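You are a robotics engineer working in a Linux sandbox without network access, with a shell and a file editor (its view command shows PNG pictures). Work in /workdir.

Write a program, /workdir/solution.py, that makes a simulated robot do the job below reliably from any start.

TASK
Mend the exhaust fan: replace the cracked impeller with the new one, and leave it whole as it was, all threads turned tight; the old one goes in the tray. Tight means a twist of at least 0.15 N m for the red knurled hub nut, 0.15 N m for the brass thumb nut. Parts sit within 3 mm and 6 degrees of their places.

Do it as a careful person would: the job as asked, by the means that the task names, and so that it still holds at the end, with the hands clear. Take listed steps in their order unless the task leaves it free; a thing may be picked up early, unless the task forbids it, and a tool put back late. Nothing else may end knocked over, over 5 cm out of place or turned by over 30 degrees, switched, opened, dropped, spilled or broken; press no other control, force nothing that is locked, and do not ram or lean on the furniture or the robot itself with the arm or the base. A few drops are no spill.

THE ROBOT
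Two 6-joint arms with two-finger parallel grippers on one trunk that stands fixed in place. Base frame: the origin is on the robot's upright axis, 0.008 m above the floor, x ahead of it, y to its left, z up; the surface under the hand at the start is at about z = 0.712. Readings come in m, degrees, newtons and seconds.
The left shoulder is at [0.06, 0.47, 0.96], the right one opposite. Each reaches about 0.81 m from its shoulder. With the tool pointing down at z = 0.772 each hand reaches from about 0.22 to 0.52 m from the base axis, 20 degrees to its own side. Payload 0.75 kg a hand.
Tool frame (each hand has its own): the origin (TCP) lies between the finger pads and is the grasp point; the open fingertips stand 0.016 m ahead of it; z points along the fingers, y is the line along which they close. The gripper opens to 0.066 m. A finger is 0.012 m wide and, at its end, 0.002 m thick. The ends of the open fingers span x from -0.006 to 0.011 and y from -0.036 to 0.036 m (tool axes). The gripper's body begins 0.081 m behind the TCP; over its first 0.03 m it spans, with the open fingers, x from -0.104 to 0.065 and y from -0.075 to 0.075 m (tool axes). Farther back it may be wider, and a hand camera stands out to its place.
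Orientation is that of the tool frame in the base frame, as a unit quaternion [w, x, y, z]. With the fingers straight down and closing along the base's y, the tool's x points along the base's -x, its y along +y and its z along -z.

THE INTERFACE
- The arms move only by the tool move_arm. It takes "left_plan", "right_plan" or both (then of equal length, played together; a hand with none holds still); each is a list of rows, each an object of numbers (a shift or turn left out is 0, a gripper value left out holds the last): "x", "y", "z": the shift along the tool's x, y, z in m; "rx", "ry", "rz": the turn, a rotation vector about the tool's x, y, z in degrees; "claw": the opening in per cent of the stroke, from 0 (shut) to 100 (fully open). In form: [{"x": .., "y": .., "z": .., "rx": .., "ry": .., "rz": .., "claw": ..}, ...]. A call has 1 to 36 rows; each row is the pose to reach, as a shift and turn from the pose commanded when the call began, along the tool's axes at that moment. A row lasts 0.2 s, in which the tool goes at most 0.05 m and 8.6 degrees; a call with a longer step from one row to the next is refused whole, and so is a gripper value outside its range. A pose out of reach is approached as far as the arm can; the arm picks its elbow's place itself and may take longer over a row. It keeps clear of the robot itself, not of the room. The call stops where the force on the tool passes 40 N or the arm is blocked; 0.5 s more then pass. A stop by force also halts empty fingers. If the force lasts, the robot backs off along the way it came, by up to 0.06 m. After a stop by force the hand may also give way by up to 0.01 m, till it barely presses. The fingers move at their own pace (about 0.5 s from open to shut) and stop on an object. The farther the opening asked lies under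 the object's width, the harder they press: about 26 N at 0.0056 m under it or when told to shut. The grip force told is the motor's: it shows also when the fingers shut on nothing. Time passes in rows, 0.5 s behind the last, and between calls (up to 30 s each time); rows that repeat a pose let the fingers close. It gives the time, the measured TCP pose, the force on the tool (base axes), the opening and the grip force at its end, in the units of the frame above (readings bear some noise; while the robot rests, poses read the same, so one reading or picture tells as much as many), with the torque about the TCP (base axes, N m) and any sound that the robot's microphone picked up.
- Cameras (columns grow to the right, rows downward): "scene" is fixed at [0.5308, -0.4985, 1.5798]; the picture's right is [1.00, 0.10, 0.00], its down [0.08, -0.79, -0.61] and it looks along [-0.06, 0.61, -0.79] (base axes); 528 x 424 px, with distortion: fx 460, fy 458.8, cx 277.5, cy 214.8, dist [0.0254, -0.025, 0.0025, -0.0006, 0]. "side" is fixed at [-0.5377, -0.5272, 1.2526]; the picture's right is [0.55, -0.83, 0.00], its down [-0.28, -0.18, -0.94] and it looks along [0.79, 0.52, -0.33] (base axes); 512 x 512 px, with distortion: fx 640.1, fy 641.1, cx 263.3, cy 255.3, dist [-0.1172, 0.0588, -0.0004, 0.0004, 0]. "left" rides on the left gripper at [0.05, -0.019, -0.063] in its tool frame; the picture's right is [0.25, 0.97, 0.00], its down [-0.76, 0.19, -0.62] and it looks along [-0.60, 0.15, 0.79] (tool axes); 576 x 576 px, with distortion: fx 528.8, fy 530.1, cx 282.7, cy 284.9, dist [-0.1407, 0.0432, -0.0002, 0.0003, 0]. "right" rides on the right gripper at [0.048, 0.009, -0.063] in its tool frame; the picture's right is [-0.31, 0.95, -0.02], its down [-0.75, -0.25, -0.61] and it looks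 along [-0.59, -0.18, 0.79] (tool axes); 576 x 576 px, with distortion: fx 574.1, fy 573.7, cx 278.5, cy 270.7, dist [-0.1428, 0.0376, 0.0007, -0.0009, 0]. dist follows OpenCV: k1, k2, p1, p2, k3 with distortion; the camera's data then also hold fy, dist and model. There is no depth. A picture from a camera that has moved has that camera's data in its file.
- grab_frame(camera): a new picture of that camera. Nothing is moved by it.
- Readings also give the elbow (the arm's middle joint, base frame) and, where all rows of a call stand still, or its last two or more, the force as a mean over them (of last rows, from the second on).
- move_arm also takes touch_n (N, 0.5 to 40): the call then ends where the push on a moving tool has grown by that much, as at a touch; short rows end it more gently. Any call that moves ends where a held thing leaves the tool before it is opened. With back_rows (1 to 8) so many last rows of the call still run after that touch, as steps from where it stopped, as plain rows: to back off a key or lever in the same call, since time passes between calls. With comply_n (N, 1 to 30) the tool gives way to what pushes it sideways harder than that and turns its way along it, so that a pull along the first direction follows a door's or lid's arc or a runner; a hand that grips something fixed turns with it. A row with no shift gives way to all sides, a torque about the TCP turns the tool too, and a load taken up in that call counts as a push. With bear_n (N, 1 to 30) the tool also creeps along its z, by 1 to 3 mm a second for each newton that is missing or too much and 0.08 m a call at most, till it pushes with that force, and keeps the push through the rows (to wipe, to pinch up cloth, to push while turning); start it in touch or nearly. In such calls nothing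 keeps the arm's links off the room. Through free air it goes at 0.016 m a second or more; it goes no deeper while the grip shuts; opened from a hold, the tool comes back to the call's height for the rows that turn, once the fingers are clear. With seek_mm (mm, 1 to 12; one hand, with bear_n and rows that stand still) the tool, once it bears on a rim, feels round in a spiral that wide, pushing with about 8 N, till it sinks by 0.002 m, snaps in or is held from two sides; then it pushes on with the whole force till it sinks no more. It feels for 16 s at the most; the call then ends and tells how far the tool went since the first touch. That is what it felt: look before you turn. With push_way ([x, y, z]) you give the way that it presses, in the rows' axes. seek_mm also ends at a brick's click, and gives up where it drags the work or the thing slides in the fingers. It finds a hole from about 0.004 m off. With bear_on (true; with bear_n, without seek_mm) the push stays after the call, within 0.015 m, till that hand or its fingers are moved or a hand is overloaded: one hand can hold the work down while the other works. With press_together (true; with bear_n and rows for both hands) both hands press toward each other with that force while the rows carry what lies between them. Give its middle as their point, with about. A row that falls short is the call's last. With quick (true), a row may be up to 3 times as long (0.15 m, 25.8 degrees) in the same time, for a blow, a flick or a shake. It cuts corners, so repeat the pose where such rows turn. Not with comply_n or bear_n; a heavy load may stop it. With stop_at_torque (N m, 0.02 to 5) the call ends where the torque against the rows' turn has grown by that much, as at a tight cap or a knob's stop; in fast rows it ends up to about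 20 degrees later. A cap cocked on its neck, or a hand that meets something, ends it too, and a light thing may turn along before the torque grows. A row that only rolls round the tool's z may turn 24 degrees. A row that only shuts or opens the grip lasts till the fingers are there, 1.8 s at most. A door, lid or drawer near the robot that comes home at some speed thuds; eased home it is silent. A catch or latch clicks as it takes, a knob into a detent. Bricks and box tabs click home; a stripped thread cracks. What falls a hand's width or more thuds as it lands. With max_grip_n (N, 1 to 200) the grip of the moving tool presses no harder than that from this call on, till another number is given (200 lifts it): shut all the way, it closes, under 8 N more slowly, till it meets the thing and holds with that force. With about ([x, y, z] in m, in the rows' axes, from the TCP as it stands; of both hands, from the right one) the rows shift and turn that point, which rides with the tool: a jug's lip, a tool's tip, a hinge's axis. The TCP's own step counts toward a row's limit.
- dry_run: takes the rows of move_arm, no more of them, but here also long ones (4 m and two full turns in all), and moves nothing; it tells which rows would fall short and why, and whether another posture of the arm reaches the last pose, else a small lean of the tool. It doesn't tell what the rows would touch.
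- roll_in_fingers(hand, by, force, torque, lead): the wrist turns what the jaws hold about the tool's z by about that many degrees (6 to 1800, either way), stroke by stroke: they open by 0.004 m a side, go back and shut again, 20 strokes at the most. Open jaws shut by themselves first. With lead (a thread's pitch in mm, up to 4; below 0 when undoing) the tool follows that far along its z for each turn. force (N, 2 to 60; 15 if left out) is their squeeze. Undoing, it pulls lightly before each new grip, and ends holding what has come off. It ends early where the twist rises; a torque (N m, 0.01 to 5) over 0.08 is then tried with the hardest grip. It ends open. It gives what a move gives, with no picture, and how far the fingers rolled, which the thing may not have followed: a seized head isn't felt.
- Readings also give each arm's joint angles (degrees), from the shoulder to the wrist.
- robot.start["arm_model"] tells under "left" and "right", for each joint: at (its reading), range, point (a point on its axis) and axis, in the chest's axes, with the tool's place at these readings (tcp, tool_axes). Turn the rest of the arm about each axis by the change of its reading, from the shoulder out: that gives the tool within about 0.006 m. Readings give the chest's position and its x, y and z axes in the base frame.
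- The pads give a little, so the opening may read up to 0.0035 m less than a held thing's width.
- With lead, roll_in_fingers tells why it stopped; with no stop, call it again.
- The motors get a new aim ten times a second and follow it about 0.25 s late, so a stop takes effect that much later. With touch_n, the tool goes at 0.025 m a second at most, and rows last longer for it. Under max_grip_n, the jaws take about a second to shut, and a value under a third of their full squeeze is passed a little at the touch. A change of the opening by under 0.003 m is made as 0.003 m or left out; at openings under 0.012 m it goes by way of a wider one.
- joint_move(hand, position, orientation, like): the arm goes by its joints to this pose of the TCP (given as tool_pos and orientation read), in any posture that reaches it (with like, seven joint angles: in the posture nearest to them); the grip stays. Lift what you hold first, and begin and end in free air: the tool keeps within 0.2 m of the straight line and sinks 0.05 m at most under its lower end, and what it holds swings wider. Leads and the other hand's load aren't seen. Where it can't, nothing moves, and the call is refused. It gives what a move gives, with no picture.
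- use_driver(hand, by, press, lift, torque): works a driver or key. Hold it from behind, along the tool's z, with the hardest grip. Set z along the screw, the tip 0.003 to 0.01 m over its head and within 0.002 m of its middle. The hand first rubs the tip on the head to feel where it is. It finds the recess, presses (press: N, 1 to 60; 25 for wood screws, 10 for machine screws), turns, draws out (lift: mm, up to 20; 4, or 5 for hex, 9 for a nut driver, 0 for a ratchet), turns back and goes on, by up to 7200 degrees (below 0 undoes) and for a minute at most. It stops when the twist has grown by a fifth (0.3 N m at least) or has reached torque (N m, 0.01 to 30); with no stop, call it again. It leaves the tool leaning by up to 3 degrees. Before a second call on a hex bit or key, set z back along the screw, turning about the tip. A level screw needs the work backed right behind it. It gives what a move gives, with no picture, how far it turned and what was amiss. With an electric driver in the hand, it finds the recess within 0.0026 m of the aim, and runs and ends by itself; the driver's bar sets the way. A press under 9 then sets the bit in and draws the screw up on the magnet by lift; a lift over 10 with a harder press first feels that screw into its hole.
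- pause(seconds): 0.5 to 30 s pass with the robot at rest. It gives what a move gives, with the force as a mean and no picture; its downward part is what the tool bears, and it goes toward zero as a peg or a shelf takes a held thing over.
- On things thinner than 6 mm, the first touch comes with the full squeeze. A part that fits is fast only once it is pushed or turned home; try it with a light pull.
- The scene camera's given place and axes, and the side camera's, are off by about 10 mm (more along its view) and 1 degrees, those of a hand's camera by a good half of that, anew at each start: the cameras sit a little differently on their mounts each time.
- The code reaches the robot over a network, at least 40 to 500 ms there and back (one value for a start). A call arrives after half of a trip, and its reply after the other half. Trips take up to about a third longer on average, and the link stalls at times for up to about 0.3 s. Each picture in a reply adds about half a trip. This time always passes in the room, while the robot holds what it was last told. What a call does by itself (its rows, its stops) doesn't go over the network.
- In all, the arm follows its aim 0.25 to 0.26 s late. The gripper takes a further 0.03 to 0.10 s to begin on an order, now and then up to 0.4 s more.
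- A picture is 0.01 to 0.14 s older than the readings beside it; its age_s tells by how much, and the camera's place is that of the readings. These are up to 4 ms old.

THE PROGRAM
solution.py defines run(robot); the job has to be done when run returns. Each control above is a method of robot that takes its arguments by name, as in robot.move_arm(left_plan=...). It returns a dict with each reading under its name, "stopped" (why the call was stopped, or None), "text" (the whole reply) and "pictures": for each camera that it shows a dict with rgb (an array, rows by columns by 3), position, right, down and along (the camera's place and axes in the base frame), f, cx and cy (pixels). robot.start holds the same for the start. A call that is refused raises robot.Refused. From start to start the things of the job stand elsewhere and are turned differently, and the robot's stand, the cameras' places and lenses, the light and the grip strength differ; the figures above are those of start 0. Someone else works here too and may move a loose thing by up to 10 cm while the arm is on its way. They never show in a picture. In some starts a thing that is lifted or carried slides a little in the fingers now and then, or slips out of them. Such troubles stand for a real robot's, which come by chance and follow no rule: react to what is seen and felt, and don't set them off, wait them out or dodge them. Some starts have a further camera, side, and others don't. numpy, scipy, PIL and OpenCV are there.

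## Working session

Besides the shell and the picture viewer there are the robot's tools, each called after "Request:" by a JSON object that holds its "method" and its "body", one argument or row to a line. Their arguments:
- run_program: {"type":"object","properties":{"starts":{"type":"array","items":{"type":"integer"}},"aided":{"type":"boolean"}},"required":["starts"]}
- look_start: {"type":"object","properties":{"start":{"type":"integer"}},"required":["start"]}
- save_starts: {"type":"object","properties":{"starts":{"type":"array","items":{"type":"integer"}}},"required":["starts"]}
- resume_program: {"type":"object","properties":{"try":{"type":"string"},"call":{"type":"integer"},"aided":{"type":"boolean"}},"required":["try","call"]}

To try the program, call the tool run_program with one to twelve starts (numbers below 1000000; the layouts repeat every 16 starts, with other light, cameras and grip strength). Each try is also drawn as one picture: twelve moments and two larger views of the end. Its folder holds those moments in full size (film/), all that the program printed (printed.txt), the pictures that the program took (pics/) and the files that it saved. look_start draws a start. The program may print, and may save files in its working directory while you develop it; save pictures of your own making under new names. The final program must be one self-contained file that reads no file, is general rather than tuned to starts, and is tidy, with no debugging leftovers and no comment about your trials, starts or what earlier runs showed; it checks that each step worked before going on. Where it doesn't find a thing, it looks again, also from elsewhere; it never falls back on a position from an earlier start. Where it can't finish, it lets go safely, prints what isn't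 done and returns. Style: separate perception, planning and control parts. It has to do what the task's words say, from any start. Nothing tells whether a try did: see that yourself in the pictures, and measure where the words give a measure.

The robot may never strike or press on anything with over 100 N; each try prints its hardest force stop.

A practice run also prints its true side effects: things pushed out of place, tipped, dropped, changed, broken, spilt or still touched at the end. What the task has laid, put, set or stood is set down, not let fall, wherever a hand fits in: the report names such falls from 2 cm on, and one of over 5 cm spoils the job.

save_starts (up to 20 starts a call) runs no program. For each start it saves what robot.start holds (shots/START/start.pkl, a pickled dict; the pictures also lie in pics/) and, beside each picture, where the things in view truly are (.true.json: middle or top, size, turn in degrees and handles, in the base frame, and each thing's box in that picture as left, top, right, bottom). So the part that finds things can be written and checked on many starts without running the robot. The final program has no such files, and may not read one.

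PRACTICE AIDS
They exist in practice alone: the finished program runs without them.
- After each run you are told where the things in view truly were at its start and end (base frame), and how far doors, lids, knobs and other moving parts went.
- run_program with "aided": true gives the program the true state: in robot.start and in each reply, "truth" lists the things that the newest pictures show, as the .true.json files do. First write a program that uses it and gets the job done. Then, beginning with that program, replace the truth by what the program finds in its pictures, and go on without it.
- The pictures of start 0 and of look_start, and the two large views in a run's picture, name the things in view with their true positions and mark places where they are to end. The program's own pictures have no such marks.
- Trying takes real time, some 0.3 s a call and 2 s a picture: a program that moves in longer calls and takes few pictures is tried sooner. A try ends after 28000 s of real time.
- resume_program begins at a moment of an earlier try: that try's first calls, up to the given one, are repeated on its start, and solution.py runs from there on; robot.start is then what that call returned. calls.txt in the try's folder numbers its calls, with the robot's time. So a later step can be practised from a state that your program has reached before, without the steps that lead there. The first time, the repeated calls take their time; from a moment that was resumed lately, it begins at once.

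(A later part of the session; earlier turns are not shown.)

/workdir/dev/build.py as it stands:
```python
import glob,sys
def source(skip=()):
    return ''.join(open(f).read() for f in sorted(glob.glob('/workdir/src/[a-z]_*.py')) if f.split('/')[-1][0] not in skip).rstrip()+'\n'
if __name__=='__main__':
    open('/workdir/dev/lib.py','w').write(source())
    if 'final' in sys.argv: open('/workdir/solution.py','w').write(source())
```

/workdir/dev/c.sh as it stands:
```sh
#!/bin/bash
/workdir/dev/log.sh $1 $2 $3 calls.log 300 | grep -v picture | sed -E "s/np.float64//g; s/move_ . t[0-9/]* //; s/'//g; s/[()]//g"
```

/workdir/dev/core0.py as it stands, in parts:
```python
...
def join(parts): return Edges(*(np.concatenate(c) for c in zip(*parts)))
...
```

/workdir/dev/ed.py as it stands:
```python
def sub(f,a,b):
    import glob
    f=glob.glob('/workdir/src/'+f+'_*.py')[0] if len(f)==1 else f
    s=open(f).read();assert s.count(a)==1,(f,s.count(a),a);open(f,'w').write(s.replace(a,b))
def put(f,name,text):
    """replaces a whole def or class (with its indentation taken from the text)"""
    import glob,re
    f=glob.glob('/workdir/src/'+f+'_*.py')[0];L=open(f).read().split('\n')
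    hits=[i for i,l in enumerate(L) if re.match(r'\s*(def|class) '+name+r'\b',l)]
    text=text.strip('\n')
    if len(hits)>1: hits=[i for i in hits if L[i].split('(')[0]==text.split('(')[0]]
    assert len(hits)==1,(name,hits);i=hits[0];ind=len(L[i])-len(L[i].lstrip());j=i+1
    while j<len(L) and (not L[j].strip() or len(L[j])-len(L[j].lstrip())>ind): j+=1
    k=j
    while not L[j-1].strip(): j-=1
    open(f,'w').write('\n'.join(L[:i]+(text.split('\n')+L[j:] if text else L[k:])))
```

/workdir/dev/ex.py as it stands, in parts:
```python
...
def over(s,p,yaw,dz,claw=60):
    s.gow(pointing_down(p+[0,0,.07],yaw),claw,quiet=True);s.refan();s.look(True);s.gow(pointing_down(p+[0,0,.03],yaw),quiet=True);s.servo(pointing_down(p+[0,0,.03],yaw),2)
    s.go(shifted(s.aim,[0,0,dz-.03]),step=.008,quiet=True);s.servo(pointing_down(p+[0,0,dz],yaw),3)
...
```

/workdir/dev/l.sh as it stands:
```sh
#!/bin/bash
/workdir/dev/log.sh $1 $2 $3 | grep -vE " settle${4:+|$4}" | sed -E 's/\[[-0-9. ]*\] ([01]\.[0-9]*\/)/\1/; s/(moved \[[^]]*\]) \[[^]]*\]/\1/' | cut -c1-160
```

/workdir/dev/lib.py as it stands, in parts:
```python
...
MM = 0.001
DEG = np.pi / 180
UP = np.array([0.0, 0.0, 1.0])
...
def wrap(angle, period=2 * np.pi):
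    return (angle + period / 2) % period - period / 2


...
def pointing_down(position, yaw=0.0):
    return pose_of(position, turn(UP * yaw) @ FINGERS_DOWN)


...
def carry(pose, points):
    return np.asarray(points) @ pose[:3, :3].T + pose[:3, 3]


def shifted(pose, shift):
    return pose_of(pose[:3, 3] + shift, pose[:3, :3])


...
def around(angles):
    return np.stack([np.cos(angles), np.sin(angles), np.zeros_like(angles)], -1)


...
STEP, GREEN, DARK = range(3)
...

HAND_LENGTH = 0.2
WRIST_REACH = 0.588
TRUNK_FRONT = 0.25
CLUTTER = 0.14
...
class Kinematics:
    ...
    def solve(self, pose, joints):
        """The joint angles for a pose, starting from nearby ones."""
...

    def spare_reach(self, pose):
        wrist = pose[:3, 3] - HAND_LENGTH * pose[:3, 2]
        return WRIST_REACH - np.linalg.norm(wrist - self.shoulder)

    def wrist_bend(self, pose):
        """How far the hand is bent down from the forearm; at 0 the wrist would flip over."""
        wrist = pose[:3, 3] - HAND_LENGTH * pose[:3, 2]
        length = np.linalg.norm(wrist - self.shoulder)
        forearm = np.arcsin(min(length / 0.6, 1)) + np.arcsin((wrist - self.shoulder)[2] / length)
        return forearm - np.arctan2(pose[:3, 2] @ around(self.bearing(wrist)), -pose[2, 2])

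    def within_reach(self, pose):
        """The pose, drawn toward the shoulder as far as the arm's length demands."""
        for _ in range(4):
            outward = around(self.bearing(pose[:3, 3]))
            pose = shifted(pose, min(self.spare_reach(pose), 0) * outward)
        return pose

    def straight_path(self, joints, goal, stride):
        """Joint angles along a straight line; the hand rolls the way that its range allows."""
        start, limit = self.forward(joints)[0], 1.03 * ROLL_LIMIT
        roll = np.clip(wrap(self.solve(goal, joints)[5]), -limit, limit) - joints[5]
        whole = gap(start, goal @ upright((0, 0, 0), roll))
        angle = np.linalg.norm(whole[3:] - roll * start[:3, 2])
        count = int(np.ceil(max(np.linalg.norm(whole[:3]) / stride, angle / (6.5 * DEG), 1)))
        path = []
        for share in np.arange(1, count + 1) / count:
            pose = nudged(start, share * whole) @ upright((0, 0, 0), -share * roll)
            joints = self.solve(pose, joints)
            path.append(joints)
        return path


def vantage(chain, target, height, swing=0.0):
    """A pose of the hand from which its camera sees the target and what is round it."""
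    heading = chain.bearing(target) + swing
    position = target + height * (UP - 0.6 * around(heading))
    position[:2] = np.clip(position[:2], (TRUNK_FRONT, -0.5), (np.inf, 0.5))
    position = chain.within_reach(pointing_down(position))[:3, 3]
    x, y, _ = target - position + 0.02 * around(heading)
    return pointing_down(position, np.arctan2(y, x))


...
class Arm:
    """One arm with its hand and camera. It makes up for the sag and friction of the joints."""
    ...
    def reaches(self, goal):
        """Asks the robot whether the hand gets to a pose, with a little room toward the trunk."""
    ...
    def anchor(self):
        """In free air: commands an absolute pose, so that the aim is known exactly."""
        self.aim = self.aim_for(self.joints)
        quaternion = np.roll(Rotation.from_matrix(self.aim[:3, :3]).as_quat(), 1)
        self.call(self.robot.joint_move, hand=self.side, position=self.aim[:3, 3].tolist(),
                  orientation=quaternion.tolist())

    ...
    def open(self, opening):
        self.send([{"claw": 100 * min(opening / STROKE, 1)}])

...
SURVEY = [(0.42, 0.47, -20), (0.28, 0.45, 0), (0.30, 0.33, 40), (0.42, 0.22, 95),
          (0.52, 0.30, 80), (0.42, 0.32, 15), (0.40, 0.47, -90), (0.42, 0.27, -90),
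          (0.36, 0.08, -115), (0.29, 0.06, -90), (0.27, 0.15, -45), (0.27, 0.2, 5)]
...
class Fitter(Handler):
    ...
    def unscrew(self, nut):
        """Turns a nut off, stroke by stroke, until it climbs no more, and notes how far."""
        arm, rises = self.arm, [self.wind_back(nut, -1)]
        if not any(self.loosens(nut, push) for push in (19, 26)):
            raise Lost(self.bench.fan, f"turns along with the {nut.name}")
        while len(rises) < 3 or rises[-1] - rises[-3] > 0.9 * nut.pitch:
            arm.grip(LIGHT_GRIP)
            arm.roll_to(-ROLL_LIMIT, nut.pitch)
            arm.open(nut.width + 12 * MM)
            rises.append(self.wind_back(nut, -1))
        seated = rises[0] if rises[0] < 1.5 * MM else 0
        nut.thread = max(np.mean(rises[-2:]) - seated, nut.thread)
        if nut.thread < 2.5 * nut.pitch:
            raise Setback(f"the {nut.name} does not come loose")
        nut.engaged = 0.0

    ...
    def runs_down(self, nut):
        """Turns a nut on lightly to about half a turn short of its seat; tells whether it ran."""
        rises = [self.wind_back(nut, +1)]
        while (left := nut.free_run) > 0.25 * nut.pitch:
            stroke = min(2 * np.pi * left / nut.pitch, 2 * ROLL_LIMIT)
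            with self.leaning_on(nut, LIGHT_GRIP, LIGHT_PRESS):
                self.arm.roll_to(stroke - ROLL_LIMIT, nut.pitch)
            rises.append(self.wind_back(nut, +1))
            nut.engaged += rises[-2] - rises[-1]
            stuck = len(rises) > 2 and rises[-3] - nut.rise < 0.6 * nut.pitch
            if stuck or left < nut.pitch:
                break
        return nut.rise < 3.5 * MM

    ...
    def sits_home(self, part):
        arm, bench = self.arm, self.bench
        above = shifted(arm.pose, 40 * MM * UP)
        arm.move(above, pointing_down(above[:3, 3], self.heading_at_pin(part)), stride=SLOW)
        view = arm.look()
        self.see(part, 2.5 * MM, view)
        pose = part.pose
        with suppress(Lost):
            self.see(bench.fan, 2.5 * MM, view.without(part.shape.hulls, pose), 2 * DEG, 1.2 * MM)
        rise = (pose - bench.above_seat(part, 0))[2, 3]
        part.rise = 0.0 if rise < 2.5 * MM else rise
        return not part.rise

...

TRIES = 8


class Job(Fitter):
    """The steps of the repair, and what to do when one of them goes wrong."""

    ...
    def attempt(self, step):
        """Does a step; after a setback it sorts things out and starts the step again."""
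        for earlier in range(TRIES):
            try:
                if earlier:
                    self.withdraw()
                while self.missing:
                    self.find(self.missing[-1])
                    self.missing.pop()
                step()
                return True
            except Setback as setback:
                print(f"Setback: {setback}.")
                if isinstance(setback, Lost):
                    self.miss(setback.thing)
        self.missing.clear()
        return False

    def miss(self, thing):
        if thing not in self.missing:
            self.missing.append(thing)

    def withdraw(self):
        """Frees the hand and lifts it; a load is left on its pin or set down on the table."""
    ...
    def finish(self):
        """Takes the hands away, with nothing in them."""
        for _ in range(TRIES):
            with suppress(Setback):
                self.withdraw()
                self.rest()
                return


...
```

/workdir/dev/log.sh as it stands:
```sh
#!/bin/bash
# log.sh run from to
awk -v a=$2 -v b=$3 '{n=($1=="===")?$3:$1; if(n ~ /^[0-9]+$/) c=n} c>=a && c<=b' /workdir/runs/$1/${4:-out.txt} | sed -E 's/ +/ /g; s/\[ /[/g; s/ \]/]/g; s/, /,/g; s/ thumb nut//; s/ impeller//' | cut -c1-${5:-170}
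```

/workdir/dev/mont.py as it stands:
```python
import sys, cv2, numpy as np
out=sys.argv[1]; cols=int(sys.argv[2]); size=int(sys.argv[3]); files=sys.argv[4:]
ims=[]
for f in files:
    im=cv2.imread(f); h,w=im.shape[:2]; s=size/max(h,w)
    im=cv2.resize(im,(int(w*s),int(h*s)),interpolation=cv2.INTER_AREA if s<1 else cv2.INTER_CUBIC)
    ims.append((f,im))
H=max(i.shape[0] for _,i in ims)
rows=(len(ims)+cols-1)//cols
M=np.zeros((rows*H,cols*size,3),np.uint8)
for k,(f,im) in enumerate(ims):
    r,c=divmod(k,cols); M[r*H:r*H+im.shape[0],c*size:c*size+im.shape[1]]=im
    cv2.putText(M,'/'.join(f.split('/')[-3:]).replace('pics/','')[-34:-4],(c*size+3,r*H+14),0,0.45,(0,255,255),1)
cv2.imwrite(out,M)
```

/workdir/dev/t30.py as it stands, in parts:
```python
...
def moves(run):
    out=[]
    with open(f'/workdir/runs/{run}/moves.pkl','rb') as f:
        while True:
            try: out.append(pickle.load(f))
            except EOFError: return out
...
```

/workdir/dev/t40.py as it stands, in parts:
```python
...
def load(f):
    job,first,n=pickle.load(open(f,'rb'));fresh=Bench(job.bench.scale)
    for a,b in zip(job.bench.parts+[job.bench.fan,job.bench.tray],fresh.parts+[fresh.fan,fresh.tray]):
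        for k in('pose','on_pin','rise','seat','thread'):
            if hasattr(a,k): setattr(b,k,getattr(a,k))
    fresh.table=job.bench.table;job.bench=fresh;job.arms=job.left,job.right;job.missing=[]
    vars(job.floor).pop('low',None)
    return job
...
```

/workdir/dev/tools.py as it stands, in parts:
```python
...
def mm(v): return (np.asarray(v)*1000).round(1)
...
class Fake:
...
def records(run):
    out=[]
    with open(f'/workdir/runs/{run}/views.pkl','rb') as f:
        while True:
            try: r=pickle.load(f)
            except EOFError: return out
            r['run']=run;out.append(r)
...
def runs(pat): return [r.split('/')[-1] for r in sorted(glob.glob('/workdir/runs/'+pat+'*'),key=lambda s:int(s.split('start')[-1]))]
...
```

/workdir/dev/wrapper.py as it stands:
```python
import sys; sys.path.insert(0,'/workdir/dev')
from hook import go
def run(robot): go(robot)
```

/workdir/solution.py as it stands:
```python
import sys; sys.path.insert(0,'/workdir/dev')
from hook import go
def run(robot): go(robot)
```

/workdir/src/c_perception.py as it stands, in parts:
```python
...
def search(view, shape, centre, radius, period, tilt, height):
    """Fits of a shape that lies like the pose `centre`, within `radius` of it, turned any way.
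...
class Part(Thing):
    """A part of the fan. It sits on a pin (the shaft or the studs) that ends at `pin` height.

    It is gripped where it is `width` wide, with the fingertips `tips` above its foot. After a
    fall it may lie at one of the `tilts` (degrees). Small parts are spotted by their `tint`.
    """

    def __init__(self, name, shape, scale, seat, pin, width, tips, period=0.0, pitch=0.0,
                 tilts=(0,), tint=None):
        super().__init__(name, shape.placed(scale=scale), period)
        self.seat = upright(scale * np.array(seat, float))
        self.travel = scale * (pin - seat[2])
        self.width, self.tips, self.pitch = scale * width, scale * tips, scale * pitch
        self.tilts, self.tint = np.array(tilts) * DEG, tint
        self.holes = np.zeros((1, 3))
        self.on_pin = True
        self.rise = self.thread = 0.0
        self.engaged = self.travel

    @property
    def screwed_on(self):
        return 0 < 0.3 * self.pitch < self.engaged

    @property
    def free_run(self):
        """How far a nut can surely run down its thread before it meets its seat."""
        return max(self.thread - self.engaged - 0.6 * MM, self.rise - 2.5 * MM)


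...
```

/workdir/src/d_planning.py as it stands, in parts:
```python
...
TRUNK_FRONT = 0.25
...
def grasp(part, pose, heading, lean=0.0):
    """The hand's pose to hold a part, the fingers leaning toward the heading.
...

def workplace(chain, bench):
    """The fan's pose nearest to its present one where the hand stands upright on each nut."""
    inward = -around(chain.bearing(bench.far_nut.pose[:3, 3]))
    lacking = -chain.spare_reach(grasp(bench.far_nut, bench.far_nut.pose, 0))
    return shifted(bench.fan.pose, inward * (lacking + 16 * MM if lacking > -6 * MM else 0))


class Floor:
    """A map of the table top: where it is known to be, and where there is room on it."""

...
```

View /workdir/v/a.png

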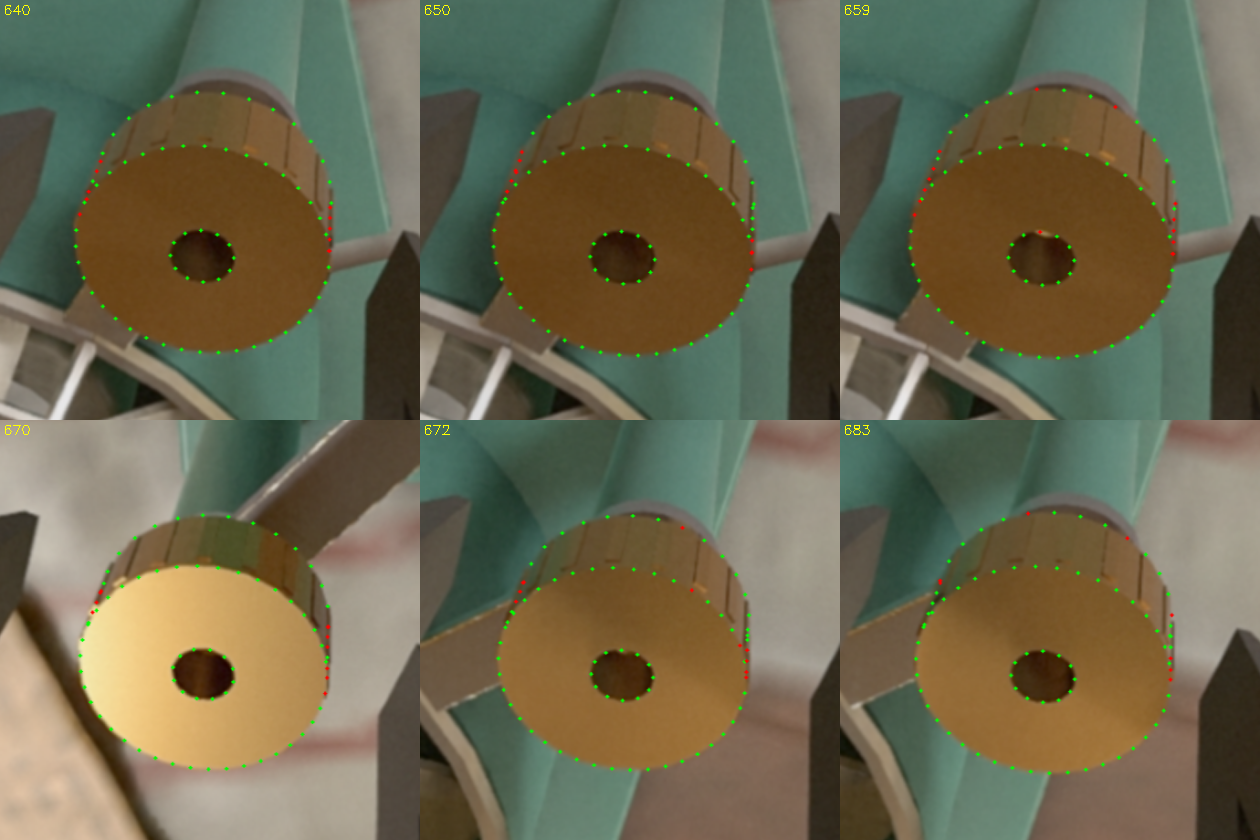

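```bash
cd /workdir && dev/c.sh 039_start66 644 660 | cut -c1-190; cat > dev/t61.py <<'E'
import re,glob,sys,numpy as np
n=0;ends=[];homes=[]
for pat in sys.argv[1:]:
  for f in sorted(glob.glob('/workdir/runs/%s*/out.txt'%pat)):
    mode=None;seq=[]
    def flush():
        global n
        if mode in('unscrew','runs_down') and len(seq)>2:
            n+=1;r=np.array([s[0] for s in seq]);t=np.array([s[1] for s in seq]);e=r-t;d=np.diff(r)*(1 if mode=='unscrew' else -1)
            if mode=='runs_down': ends.append(r[-1])
            if d.min()<-1.0 or d.max()>2.3: print(f.split('/')[-2],mode,name,r.round(1),(t-t.min()).astype(int))
        if mode=='sits_home' and seq: homes.append((name,seq[0][0]))
    for l in open(f):
        m=re.search(r'\d+ (approach|take|runs_down|tightens|thread_on|set_down|sits_home|find|pick_up|let_go|unscrew|withdraw|pull_off) \w ?(\w*)',l)
        if m: flush();mode,name,seq=m[1],m[2],[];continue
        m=re.search(r'see .*T\[\d+, -?\d+, (\d+)\].* rise (-?[\d.]+)',l)
        if m: seq.append((float(m[2]),int(m[1])))
print(n,'ends',np.percentile(ends,[0,5,50,95,99,100]))
for k in set(h[0] for h in homes): print(k,np.percentile([h[1] for h in homes if h[0]==k],[0,5,50,95,100]).round(1))
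E
python dev/t61.py 034 038 039
```

```text
644 2 {x: -4.1,z: 13.7,ry: -1.4} [508.5 129.6 813.1] j7 164.9 F [-3.2,2.8,5.0] Tz -0.01 w 23.9 8.4 
645 15 {rz: 331.0} [508.2 129.4 810.8] j7 -165.5 F [-0.2,0.6,4.8] Tz 0.04 w 22.4 8.5 
646 2 {x: 3.4,y: 1.2,z: -12.3,ry: 1.4} [508.1 129.4 810.8] j7 -165.4 F [3.8,-3.6,1.1] Tz -0.03 w 22.4 8.6 
647 1 {claw: 55.2} [507.4 129. 809.2] j7 -165.4 F [5.37,-3.72,0.14] Tz -0.03 w 36.5 0.0 
648 6 {z: -2.3} [506.8 128.9 812.] j7 -165.4 F [-1.2,0.7,-1.0] Tz 0.03 w 36.5 0.0 
649 15 {rz: -331.4} [506.2 130.3 810.9] j7 165.6 F [-4.1,3.3,-0.9] Tz 0.02 w 36.5 0.1 
651 6 {z: 1.8} [508.4 129.5 811.4] j7 165.7 F [4.9,-3.0,-0.5] Tz 0.04 w 36.5 0.0 
652 1 {claw: 0} {max_grip_n: 9} [507.2 129.8 810.] j7 165.7 F [2.87,-2.15,-0.28] Tz -0.01 w 23.9 6.0 
653 2 {x: -4.3,y: 1.3,z: 14.9,ry: -1.4} [507.3 129.9 809.6] j7 165.6 F [4.7,-2.0,5.9] Tz 0.0 w 23.9 6.2 
654 14 {rz: 328.5} [504.3 129.8 807.7] j7 -162.5 F [-4.6,2.6,2.2] Tz 0.05 w 22.4 8.6 
655 2 {y: 2.2,z: -12.4} [504.1 129.9 808.2] j7 -162.7 F [2.4,-1.1,-5.5] Tz -0.03 w 22.4 8.6 
656 1 {claw: 55.2} [504.4 130.2 808.2] j7 -162.6 F [0.55,-0.24,-1.1] Tz 0.0 w 36.5 0.0 
657 6 {z: -4.0} [503.7 130. 810.9] j7 -162.7 F [3.3,-2.1,-1.4] Tz -0.01 w 36.5 0.0 
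658 14 {rz: -328.6} [503.9 130.5 811.8] j7 165.5 F [3.5,-3.3,-1.1] Tz -0.03 w 36.5 0.1 
660 6 {x: 1.5,y: -1.3,z: -2.3} [505.2 128.6 812.7] j7 165.4 F [5.8,-4.5,-0.7] Tz 0.0 w 36.5 0.1 
039_start66 runs_down far [6.5 5.6 5.  3.8 2.4 4.4] [4 3 2 1 1 0]
208 ends [-0.68   -0.0045  0.58    2.03    2.6846  4.45  ]
new [-0.6 -0.5 -0.2  0.2  0.2]
near [-0.3 -0.2  0.5  1.1  1.1]
guard [-0.3 -0.3  0.1  0.5  0.6]
far [-0.2  0.1  1.   1.9  3.1]
collar [-1.3 -0.8 -0.5 -0.1  0. ]
hub [-0.3 -0.2  0.1  0.7  1. ]
```

```bash
cd /workdir && sed -i "s/            if mode=='runs_down': ends.append(r\[-1\])/            if mode=='runs_down': ends.append(r[-1])\n            else: homes.append(('U'+name,r[-1]));homes.append(('S'+name,r[0]))/" dev/t61.py && python dev/t61.py 034 038 039 | sort; dev/l.sh 039_start66 699 790 | cut -c1-140 | grep -v "press\|settle" | head -50
```

```text
039_start66 runs_down far [6.5 5.6 5.  3.8 2.4 4.4] [4 3 2 1 1 0]
208 ends [-0.68   -0.0045  0.58    2.03    2.6846  4.45  ]
Sfar [-1.4 -0.9 -0.3  3.5  4.2]
Shub [-0.5 -0.4 -0.1  0.3  0.4]
Snear [-1.1 -0.9 -0.   0.4  0.7]
Ufar [3.4 4.2 5.4 6.4 7.3]
Uhub [5.7 5.9 6.6 8.3 8.7]
Unear [3.8 4.4 5.8 6.4 6.6]
collar [-1.3 -0.8 -0.5 -0.1  0. ]
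far [-0.2  0.1  1.   1.9  3.1]
guard [-0.3 -0.3  0.1  0.5  0.6]
hub [-0.3 -0.2  0.1  0.7  1. ]
near [-0.3 -0.2  0.5  1.1  1.1]
new [-0.6 -0.5 -0.2  0.2  0.2]
699 find l far
702 see fan [1.5 -1.7 -1.9] 0.77/214 T[459,214,726] y-107 t0
702 on pin far [-2.5 1.8 -3.9] 0.97/76 7.2
702 approach l far 113
705 see fan [-1.7 0.7 -0.2] 0.86/356 T[459,214,726] y-107 t0
707 see far [0.2 0.8 -1.8] 0.82/63 T[503,130,791] y3 t0 rise 5.37
709 see far [0.1 0.2 -0.4] 0.87/67 T[503,130,791] y3 t0 rise 5.01
709 runs_down l far
711 see far [-0. -0.1 0.] 0.87/67 T[503,130,791] y3 t0 rise 5.04
719 see far [-0.9 -0.3 -0.4] 0.88/68 T[502,130,790] y47 t0 rise 4.64
728 see far [-0.2 0. -1.] 0.81/62 T[501,130,790] y93 t0 rise 3.68
735 see far [-0.7 0.3 -0.8] 0.78/60 T[501,130,789] y137 t0 rise 2.91
743 see far [-0.8 0.2 -0.8] 0.84/65 T[500,130,788] y-177 t0 rise 2.11
752 see far [-0.1 0.2 -0.9] 0.79/61 T[500,130,787] y-121 t0 rise 1.26
Setback: stopped in row 6 (left hand): the held thing left the tool; the commanded pose is now the measured one.
756 withdraw l
758 moved [1. -1. 15.] F [-3.7 1.4 -1.6]
759 approach l far 113
761 see fan [4. 1.6 -0.3] 0.87/333 T[459,217,726] y-106 t0
763 see far [-0. 0.2 -0.2] 0.84/65 T[506,134,787] y-123 t0 rise 1.09
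765 see far [-0.1 0.3 -0.1] 0.90/69 T[506,134,787] y-123 t0 rise 0.99
765 runs_down l far
767 see far [-0.4 -0.1 -0.1] 0.86/66 T[506,134,787] y-123 t0 rise 0.93
776 see far [-1.1 -0. -0.2] 0.84/65 T[504,134,787] y-123 t0 rise 0.78
776 tightens l far
0.27 0.26 0.34 0.42 The far is tightened with 0.34 N m.
784 sits_home l far
786 see far [0.4 -0.6 0.7] 0.87/67 T[504,134,787] y-131 t0 rise 1.45
786 see fan [1.2 -0.2 0.4] 0.86/202 T[459,217,726] y-106 t0
=== STEP 787 fit the near (2188s)
788 grip near l [-16. 0.]
788 pick_up l near -16 0
788 approach l near -16 0
```

```bash
cd /workdir && cat runs/03[489]*/calls.log | grep -o "\['.*" | sed -E 's/[0-9.]+/N/g' | cut -c1-150 | sort | uniq -c | sort -rn | head -20; cat > dev/t62.py <<'E'
from tools import *
for run in runs('039')+runs('038'):
    steps=[(int(l.split()[2]),l) for l in open(f'../runs/{run}/out.txt') if l.startswith('=== STEP')]
    if 'slide' not in steps[-1][1]: continue
    R=[r for r in records(run) if r['n']>=steps[-1][0]-1]
    if len(R)<3: continue
    out=[]
    for r in R:
        T=r['truth'];fan=[t for t in T if 'green ex' in t['name']]
        if fan: out.append([int(wrap(t['yaw']-fan[0]['yaw'],360)) for t in sorted([t for t in T if 'nut' in t['name']],key=lambda t:t['centre'][1])])
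    out=[o for o in out if len(o)==3];print(run,out[:1],out[-1:])
E
cd dev; python t62.py
```

```text
      9 ['stopped in row N (left hand): the held thing left the tool; the commanded pose is now the measured one']
      2 ['the left upper arm leant on something, up to N N']
      2 ['heard: thud']
039_start66 [[-24, -8, 63]] [[-25, -8, 62]]
039_start96 [[-21, -30, -152]] [[-21, -30, -152]]
039_start99 [[22, 98, -142]] [[22, 98, -141]]
039_start107 [[-69, 10, 143]] [[-69, 10, 142]]
039_start110 [[-104, 167, 98]] [[-104, 168, 98]]
039_start111 [[-132, -137, 121]] [[-132, -136, 121]]
038_start66 [[-59, -3, 73]] [[-59, -3, 73]]
038_start71 [[-171, 104, 13]] [[-171, 105, 14]]
038_start74 [[-6, -152, -125]] [[-6, -152, -125]]
038_start80 [[-127, -48, 145]] [[-127, -48, 145]]
038_start82 [[-48, 16, 164]] [[-47, 17, 165]]
038_start92 [[-12, -131, -153]] [[-11, -131, -153]]
038_start95 [[-69, -35, 91]] [[-69, -35, 91]]
```

```bash
cd /workdir && grep -B2 -A1 "leant" runs/0[23]*/calls.log | cut -c1-260; grep "thud" runs/03[489]*/calls.log | cut -c1-200
```

```text
runs/034_start72/calls.log-577 move_ l t1093/1562 13 {'x': 7.5, 'y': 2.2, 'z': -101.6}  [355.8 290.1 885.9] j7 -1.2 F [-1.6, 0.6, -0.8] Tz 0.0 w 44.0 0.0 
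runs/034_start72/calls.log-578 joint l t1094/1563 1 {}  [355.8 290.2 885.9] j7 -1.2 F [0.5, -0.7, -1.3] Tz -0.03 w 44.0 0.2 
runs/034_start72/calls.log:579 move_ l t1097/1566 14 {'x': 137.2, 'y': -3.4, 'z': -48.6, 'claw': 100.0}  [242.6 359.5 938.4] j7 -0.4 F [6.4, -3.3, -3.9] Tz -0.02 w 65.9 0.0 ['the left upper arm leant on something, up to 29 N']
runs/034_start72/calls.log-580 picture left
runs/034_start72/calls.log:581 move_ l t1102/1571 15 {'x': -90.1, 'y': -1.8, 'z': 127.6, 'claw': 100.0}  [307.7 316.3 811.1] j7 -0.3 F [-2.9, 0.9, -1.9] Tz 0.04 w 65.9 0.1 ['the left upper arm leant on something, up to 30 N']
runs/034_start72/calls.log-582 picture left
runs/034_start69/calls.log:187 move_ l t396/742 1 {'claw': 46.2}  [543.9 184.1 847.7] j7 162.3 F [-1.15, 0.59, -3.1] Tz -0.02 w 30.5 0.1 ['heard: thud']
runs/034_start72/calls.log:307 move_ l t602/958 1 {'claw': np.float64(54.5)}  [509.5 121.  818.1] j7 165.9 F [-3.17, 2.78, -0.66] Tz 0.01 w 35.9 0.0 ['heard: thud']
```

```bash
cd /workdir && ls shots/8/pics shots/24/pics runs/034_start72 runs/034_start72/film | head -70; sed -n '579,581p' runs/034_start72/calls.txt | cut -c1-300
```

```text
runs/034_start72:
calls.log
calls.txt
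film
film.png
floor.png
moves.pkl
out.txt
own
pics
printed.txt
solution.py
state_1037_1829.5.pkl
state_156_340.3.pkl
state_320_629.5.pkl
state_343_670.1.pkl
state_346_676.8.pkl
state_417_809.7.pkl
state_456_872.0.pkl
state_480_914.9.pkl
state_533_1016.5.pkl
state_560_1067.3.pkl
state_607_1141.7.pkl
state_62_162.3.pkl
state_709_1298.0.pkl
state_759_1392.2.pkl
state_77_194.8.pkl
state_78_195.9.pkl
state_902_1624.9.pkl
views.pkl

runs/034_start72/film:
00_0s.png
01_49s.png
02_91s.png
03_206s.png
04_289s.png
05_447s.png
06_619s.png
07_894s.png
08_1049s.png
09_1293s.png
10_1509s.png
11_1839s.png

shots/24/pics:
000_left.json
000_left.png
000_left.true.json
000_right.json
000_right.png
000_right.true.json
000_scene.json
000_scene.png
000_scene.true.json
000_side.json
000_side.png
000_side.true.json

shots/8/pics:
000_left.json
000_left.png
000_left.true.json
000_right.json
000_right.png
000_right.true.json
000_scene.json
000_scene.png
000_scene.true.json
000_side.json
579 1097.4 s move_arm
580 1097.5 s grab_frame
581 1101.8 s move_arm
```

```bash
cd /workdir && python dev/mont.py v/a.png 2 600 shots/8/pics/000_scene.png shots/8/pics/000_side.png runs/034_start72/film/08_1049s.png runs/034_start72/film/01_49s.png; ls v/a.png
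```

```text
v/a.png
```

View /workdir/v/a.png

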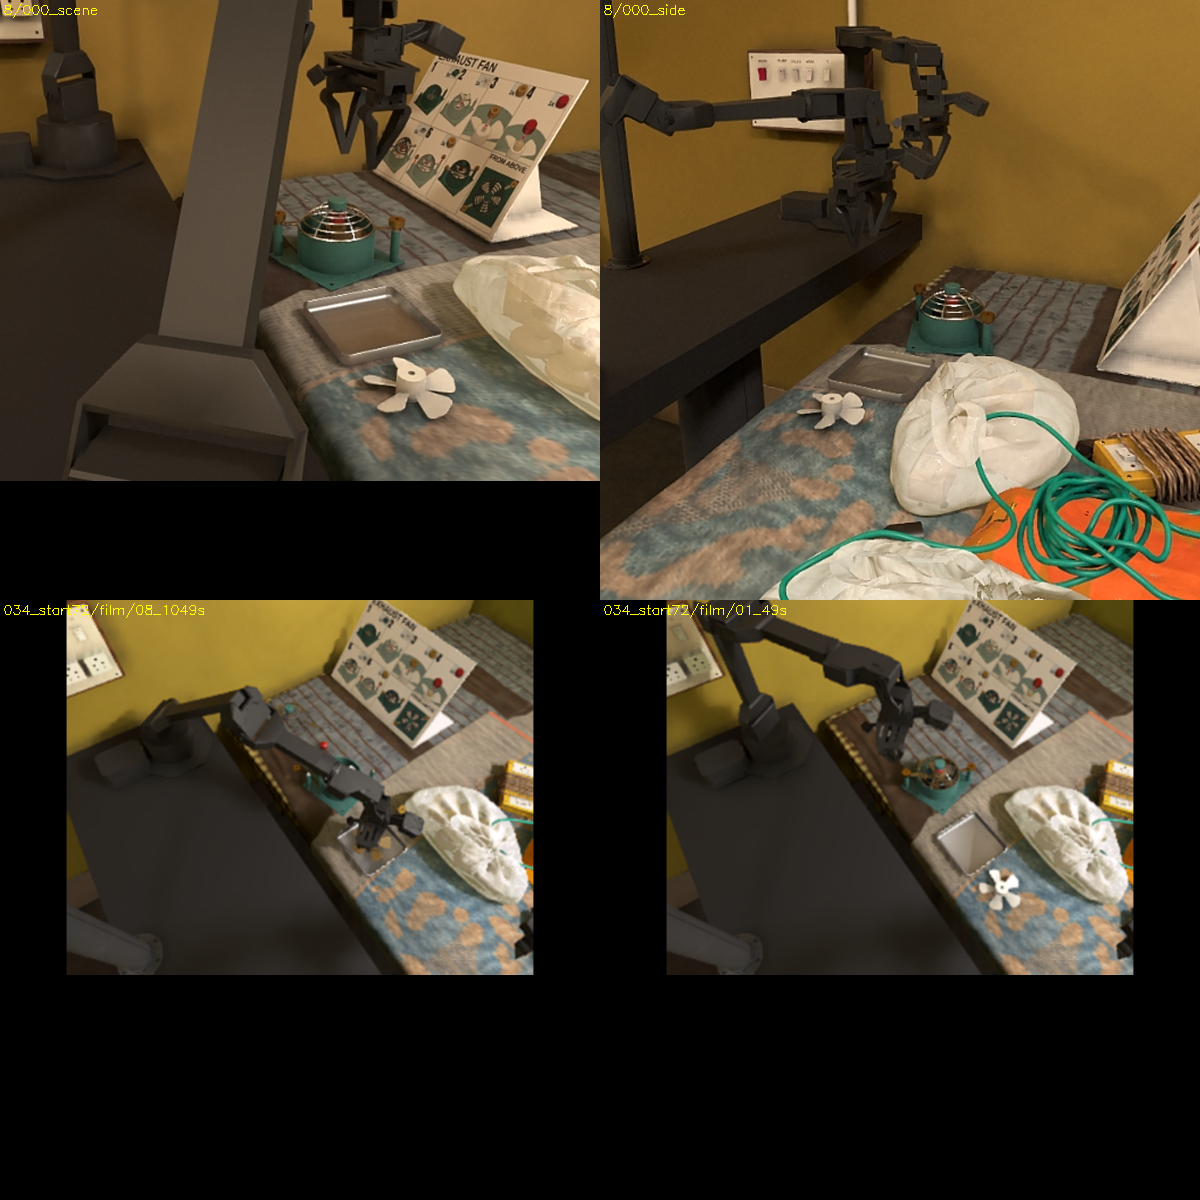

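```bash
cd /workdir && python - <<'E'
import sys;sys.path.insert(0,'dev')
from ed import *
sub('d','''HAND_LENGTH = 0.2
WRIST_REACH = 0.588
''','''LINK_LENGTH, HAND_LENGTH = 0.3, 0.2
ELBOW_CRANK = 11.3 * DEG
WRIST_REACH = 0.588
''')
sub('d','''    def spare_reach(self, pose):
        wrist = pose[:3, 3] - HAND_LENGTH * pose[:3, 2]
        return WRIST_REACH - np.linalg.norm(wrist - self.shoulder)

    def wrist_bend(self, pose):
        """How far the hand is bent down from the forearm; at 0 the wrist would flip over."""
        wrist = pose[:3, 3] - HAND_LENGTH * pose[:3, 2]
        length = np.linalg.norm(wrist - self.shoulder)
        forearm = np.arcsin(min(length / 0.6, 1)) + np.arcsin((wrist - self.shoulder)[2] / length)
        return forearm - np.arctan2(pose[:3, 2] @ around(self.bearing(wrist)), -pose[2, 2])
''','''    def spare_reach(self, pose):
        return WRIST_REACH - np.linalg.norm(carry(pose, -HAND_LENGTH * UP) - self.shoulder)

    def posture(self, pose):
        """The arm's bearing, and the angles of upper arm and forearm from the vertical."""
        wrist = carry(pose, -HAND_LENGTH * UP)
        span = np.linalg.norm(wrist - self.shoulder)
        elevation = np.arcsin((wrist - self.shoulder)[2] / span)
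        half_elbow = np.arcsin(min(span / (2 * LINK_LENGTH), 1))
        return self.bearing(wrist), half_elbow - elevation - ELBOW_CRANK, half_elbow + elevation

    def wrist_bend(self, pose):
        """How far the hand is bent down from the forearm; at 0 the wrist would flip over."""
        bearing, _, forearm = self.posture(pose)
        return forearm - np.arctan2(pose[:3, 2] @ around(bearing), -pose[2, 2])

    def elbow_tucked_in(self, pose):
        """The pose, pushed outward until the upper arm does not swing back toward a side wall."""
        while True:
            bearing, upper_arm, _ = self.posture(pose)
            if LINK_LENGTH * np.sin(-upper_arm) * abs(np.sin(bearing)) < 20 * MM:
                return pose
            pose = shifted(pose, 2 * MM * around(bearing))
''')
sub('d','''            joints = self.solve(pose, joints)
            path.append(joints)''','''            joints = self.solve(self.elbow_tucked_in(pose), joints)
            path.append(joints)''')
sub('d','''    position = chain.within_reach(pointing_down(position))[:3, 3]''','''    position = chain.elbow_tucked_in(chain.within_reach(pointing_down(position)))[:3, 3]''')
sub('c','''    @property
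    def free_run(self):''','''    def climbs(self, rises):
        """Whether a nut that had these heights, stroke by stroke, may still be on its thread."""
        span = 2 if rises[-1] > max(self.thread - MM, 3.2 * self.pitch) else 4
        return len(rises) <= span or rises[-1] - rises[-1 - span] > 0.9 * self.pitch

    @property
    def free_run(self):''')
sub('f','while len(rises) < 3 or rises[-1] - rises[-3] > 0.9 * nut.pitch:','while nut.climbs(rises):')
sub('f','return nut.rise < 3.5 * MM','return min(rises) < 3.5 * MM')
sub('f','part.rise = 0.0 if rise < 2.5 * MM else rise','part.rise = 0.0 if rise < (3.3 if part.pitch else 2.5) * MM else rise')
E
python dev/build.py; cd dev; cat > t63.py <<'E'
from tools import *
s=pickle.load(open('../shots/0/start.pkl','rb'))
for side in('left','right'):
    a=Arm(Fake(s),side);print(side,(a.joints/DEG).round(1),np.array(a.chain.posture(a.pose))/DEG)
a=Arm(Fake(s),'left');ch=a.chain
def sw(p): b,u,_=ch.posture(p);return 300*np.sin(-u)*abs(np.sin(b))
print('contact',sw(pointing_down((.2426,.3595,.9384))))
for x,y,h in SURVEY: p=pointing_down((x,y,1.03),h*DEG);print(round(sw(p)),mm(ch.elbow_tucked_in(p)[:2,3]),end='; ')
print()
for run in runs('039')+runs('038'):
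    M=[];f=open(f'../runs/{run}/moves.pkl','rb')
    while True:
        try: M.append(pickle.load(f))
        except EOFError: break
    bad=[(m['n'],int(sw(m['pose'])),(m['pose'][:3,3]*1000).astype(int).tolist(),m['load']) for m in M if m['side']=='left' and m['n']>90 and sw(m['pose'])>20]
    if bad: print(run,len(bad),bad[:3])
E
python t63.py
```

```text
left [23.   9.8 87.8 -0.1 83.1 22.9] [-22.996  10.053  83.43 ]
right [ 62.6  30.6  49.6   0.  100.6 -62.5] [ 62.569  32.03  101.646]
contact 62.01508439551276
0 [420. 470.]; 12 [280. 450.]; 40 [334.6 309.9]; -48 [420. 220.]; -50 [520. 300.]; -13 [420. 320.]; 0 [400. 470.]; -27 [420. 270.]; -116 [360.  80.]; -104 [290.  60.]; -21 [270. 150.]; 12 [270. 200.]; 
039_start97 1 [(566, 20, [257, 499, 943], None)]
039_start102 3 [(364, 24, [251, 224, 957], None), (384, 23, [252, 224, 957], None), (744, 24, [281, 390, 889], None)]
038_start87 15 [(164, 54, [251, 327, 933], None), (450, 40, [249, 267, 934], None), (452, 42, [250, 274, 932], None)]
038_start95 1 [(414, 22, [316, 380, 949], None)]
```

```bash
cd /workdir && cat > solution.py <<'E'
import sys; sys.path.insert(0,'/workdir/dev')
from tools import *
def run(robot):
    a=Arm(robot,'left');a.anchor()
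    for y in (.22,.38):
      for z in (.785,.80,.87):
        out=[]
        for x in (.27,.26,.25,.24,.23,.22,.21):
            b=a.chain.bearing(np.array([x,y,z]))
            out.append('%d:%s'%(x*1000,''.join('.' if a.reaches(pointing_down((x+.004,y,z),b+h*DEG)) else 'X' for h in range(-160,161,40))))
        print(y,z,*out)
E
```

```text
(no output)
```

Request:
{"method": "run_program", "body": {
  "starts": [7],
  "aided": true
}}

```text
start 7: the program ran to its end; ended at 63 s after 379 calls; force stops 0; side effects: none; picture: runs/040_start7/film.png
truly, at the start (base frame, m): new impeller middle [0.298, -0.027, 0.724], turned 65.0 degrees; wire guard middle [0.36, 0.172, 0.792], turned -38.0 degrees; red knurled hub nut middle [0.36, 0.172, 0.787], turned -83.0 degrees; brass thumb nut middle [0.285, 0.23, 0.779], turned -83.0 degrees; brass thumb nut middle [0.434, 0.114, 0.779], turned -83.0 degrees; cracked impeller middle [0.36, 0.169, 0.754], turned -83.0 degrees; fan scrap top [0.234, -0.183, 0.715], turned -117.0 degrees; green exhaust fan middle [0.36, 0.172, 0.749], turned -83.0 degrees; tray middle [0.234, -0.183, 0.721], turned -117.0 degrees; see-through carrier bag middle [0.459, -0.215, 0.769]; wide yellow tape roll middle [0.494, -0.097, 0.739], turned -97.0 degrees; batten holder middle [0.442, -0.159, 0.731], turned -97.0 degrees; batten holder middle [0.432, -0.227, 0.731], turned -97.0 degrees; ceiling rose middle [0.522, -0.213, 0.765], turned -97.0 degrees; ceiling rose middle [0.548, -0.146, 0.727], turned -97.0 degrees; junction box middle [0.529, -0.217, 0.73], turned -117.0 degrees
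truly, at the end (base frame, m): new impeller middle [0.298, -0.027, 0.724], turned 65.0 degrees; wire guard middle [0.36, 0.172, 0.792], turned -38.0 degrees; red knurled hub nut middle [0.36, 0.172, 0.787], turned -83.0 degrees; brass thumb nut middle [0.285, 0.23, 0.779], turned -83.0 degrees; brass thumb nut middle [0.434, 0.114, 0.779], turned -83.0 degrees; cracked impeller middle [0.36, 0.169, 0.754], turned -83.0 degrees; fan scrap top [0.234, -0.183, 0.715], turned -117.0 degrees; green exhaust fan middle [0.36, 0.172, 0.749], turned -83.0 degrees; tray middle [0.234, -0.183, 0.721], turned -117.0 degrees; see-through carrier bag middle [0.459, -0.215, 0.769]; wide yellow tape roll middle [0.494, -0.097, 0.739], turned -97.0 degrees; batten holder middle [0.442, -0.159, 0.731], turned -97.0 degrees; batten holder middle [0.432, -0.227, 0.731], turned -97.0 degrees; ceiling rose middle [0.522, -0.213, 0.765], turned -97.0 degrees; ceiling rose middle [0.548, -0.146, 0.727], turned -97.0 degrees; junction box middle [0.529, -0.217, 0.73], turned -117.0 degrees
0.22 0.785 270:X........ 260:X........ 250:X........ 240:X........ 230:X.XXX..XX 220:X.XXX.XXX 210:X.XXXXXXX
0.22 0.8 270:X........ 260:X........ 250:X........ 240:X........ 230:X......XX 220:X.XXX..XX 210:X.XXXXXXX
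0.22 0.87 270:X........ 260:X........ 250:X........ 240:X........ 230:X........ 220:X........ 210:X........
0.38 0.785 270:X........ 260:X........ 250:X........ 240:X.......X 230:X.XX..XXX 220:XXXXX.XXX 210:XXXXXXXXX
0.38 0.8 270:X........ 260:X........ 250:X........ 240:X........ 230:X.XX..XXX 220:X.XX..XXX 210:XXXXX.XXX
0.38 0.87 270:X........ 260:X........ 250:X........ 240:X........ 230:X........ 220:X........ 210:X........
```

```bash
cd /workdir && python - <<'E'
import sys;sys.path.insert(0,'dev')
from ed import *
put('d','workplace','''def workplace(chain, bench):
    """The fan's pose nearest to its present one where the hand can roll upright on each nut."""
    inward = -around(chain.bearing(bench.far_nut.pose[:3, 3]))
    lacking = -chain.spare_reach(grasp(bench.far_nut, bench.far_nut.pose, 0))
    cramped = TRUNK_FRONT + 25 * MM - bench.near_nut.pose[0, 3]
    if lacking > -6 * MM:
        return shifted(bench.fan.pose, inward * (lacking + 16 * MM))
    return shifted(bench.fan.pose, (cramped + 10 * MM if cramped > 0 else 0, 0, 0))
''')
sub('f','''TRIES = 8
''','''TRIES = 8

# Besides setbacks, a picture or a pose on which the arithmetic fails is worth another try.
TROUBLES = (Setback, ValueError, IndexError, cv2.error)
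''')
sub('f','''            except Setback as setback:
                print(f"Setback: {setback}.")
                if isinstance(setback, Lost):
                    self.miss(setback.thing)''','''            except TROUBLES as trouble:
                print(f"Setback: {trouble}.")
                if isinstance(trouble, Lost):
                    self.miss(trouble.thing)''')
sub('f','''            with suppress(Setback):
                self.withdraw()''','''            with suppress(*TROUBLES):
                self.withdraw()''')
E
grep -n -A12 "^def workplace" src/d_planning.py; python dev/build.py; cp dev/wrapper.py solution.py; cat dev/st.sh
```

```text
194:def workplace(chain, bench):
195-    """The fan's pose nearest to its present one where the hand can roll upright on each nut."""
196-    inward = -around(chain.bearing(bench.far_nut.pose[:3, 3]))
197-    lacking = -chain.spare_reach(grasp(bench.far_nut, bench.far_nut.pose, 0))
198-    cramped = TRUNK_FRONT + 25 * MM - bench.near_nut.pose[0, 3]
199-    if lacking > -6 * MM:
200-        return shifted(bench.fan.pose, inward * (lacking + 16 * MM))
201-    return shifted(bench.fan.pose, (cramped + 10 * MM if cramped > 0 else 0, 0, 0))
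202-
203-
204-class Floor:
205-    """A map of the table top: where it is known to be, and where there is room on it."""
206-
#!/bin/bash
# status of all starts of a run: the setbacks with their steps
for d in $(ls -d /workdir/runs/$1_start* | sort -t t -k3 -n); do echo -n "## ${d##*_}: "; awk '/^===/{s=$3" "$4" "$5" "$6" "$7" "$8;sub(/ *\(.*/,"",s)} /^[0-9]+ /{n=$1} /Setback|FAIL|FINI|rror|Not done|mended/{l=substr($0,1,95);sub(/Setback: /,"",l); if(l==p){printf "+"}else{if(s!=q)printf "\n  [%s]",s; printf " @%s %s",n,l};p=l;q=s}END{print ""}' $d/out.txt; done
```

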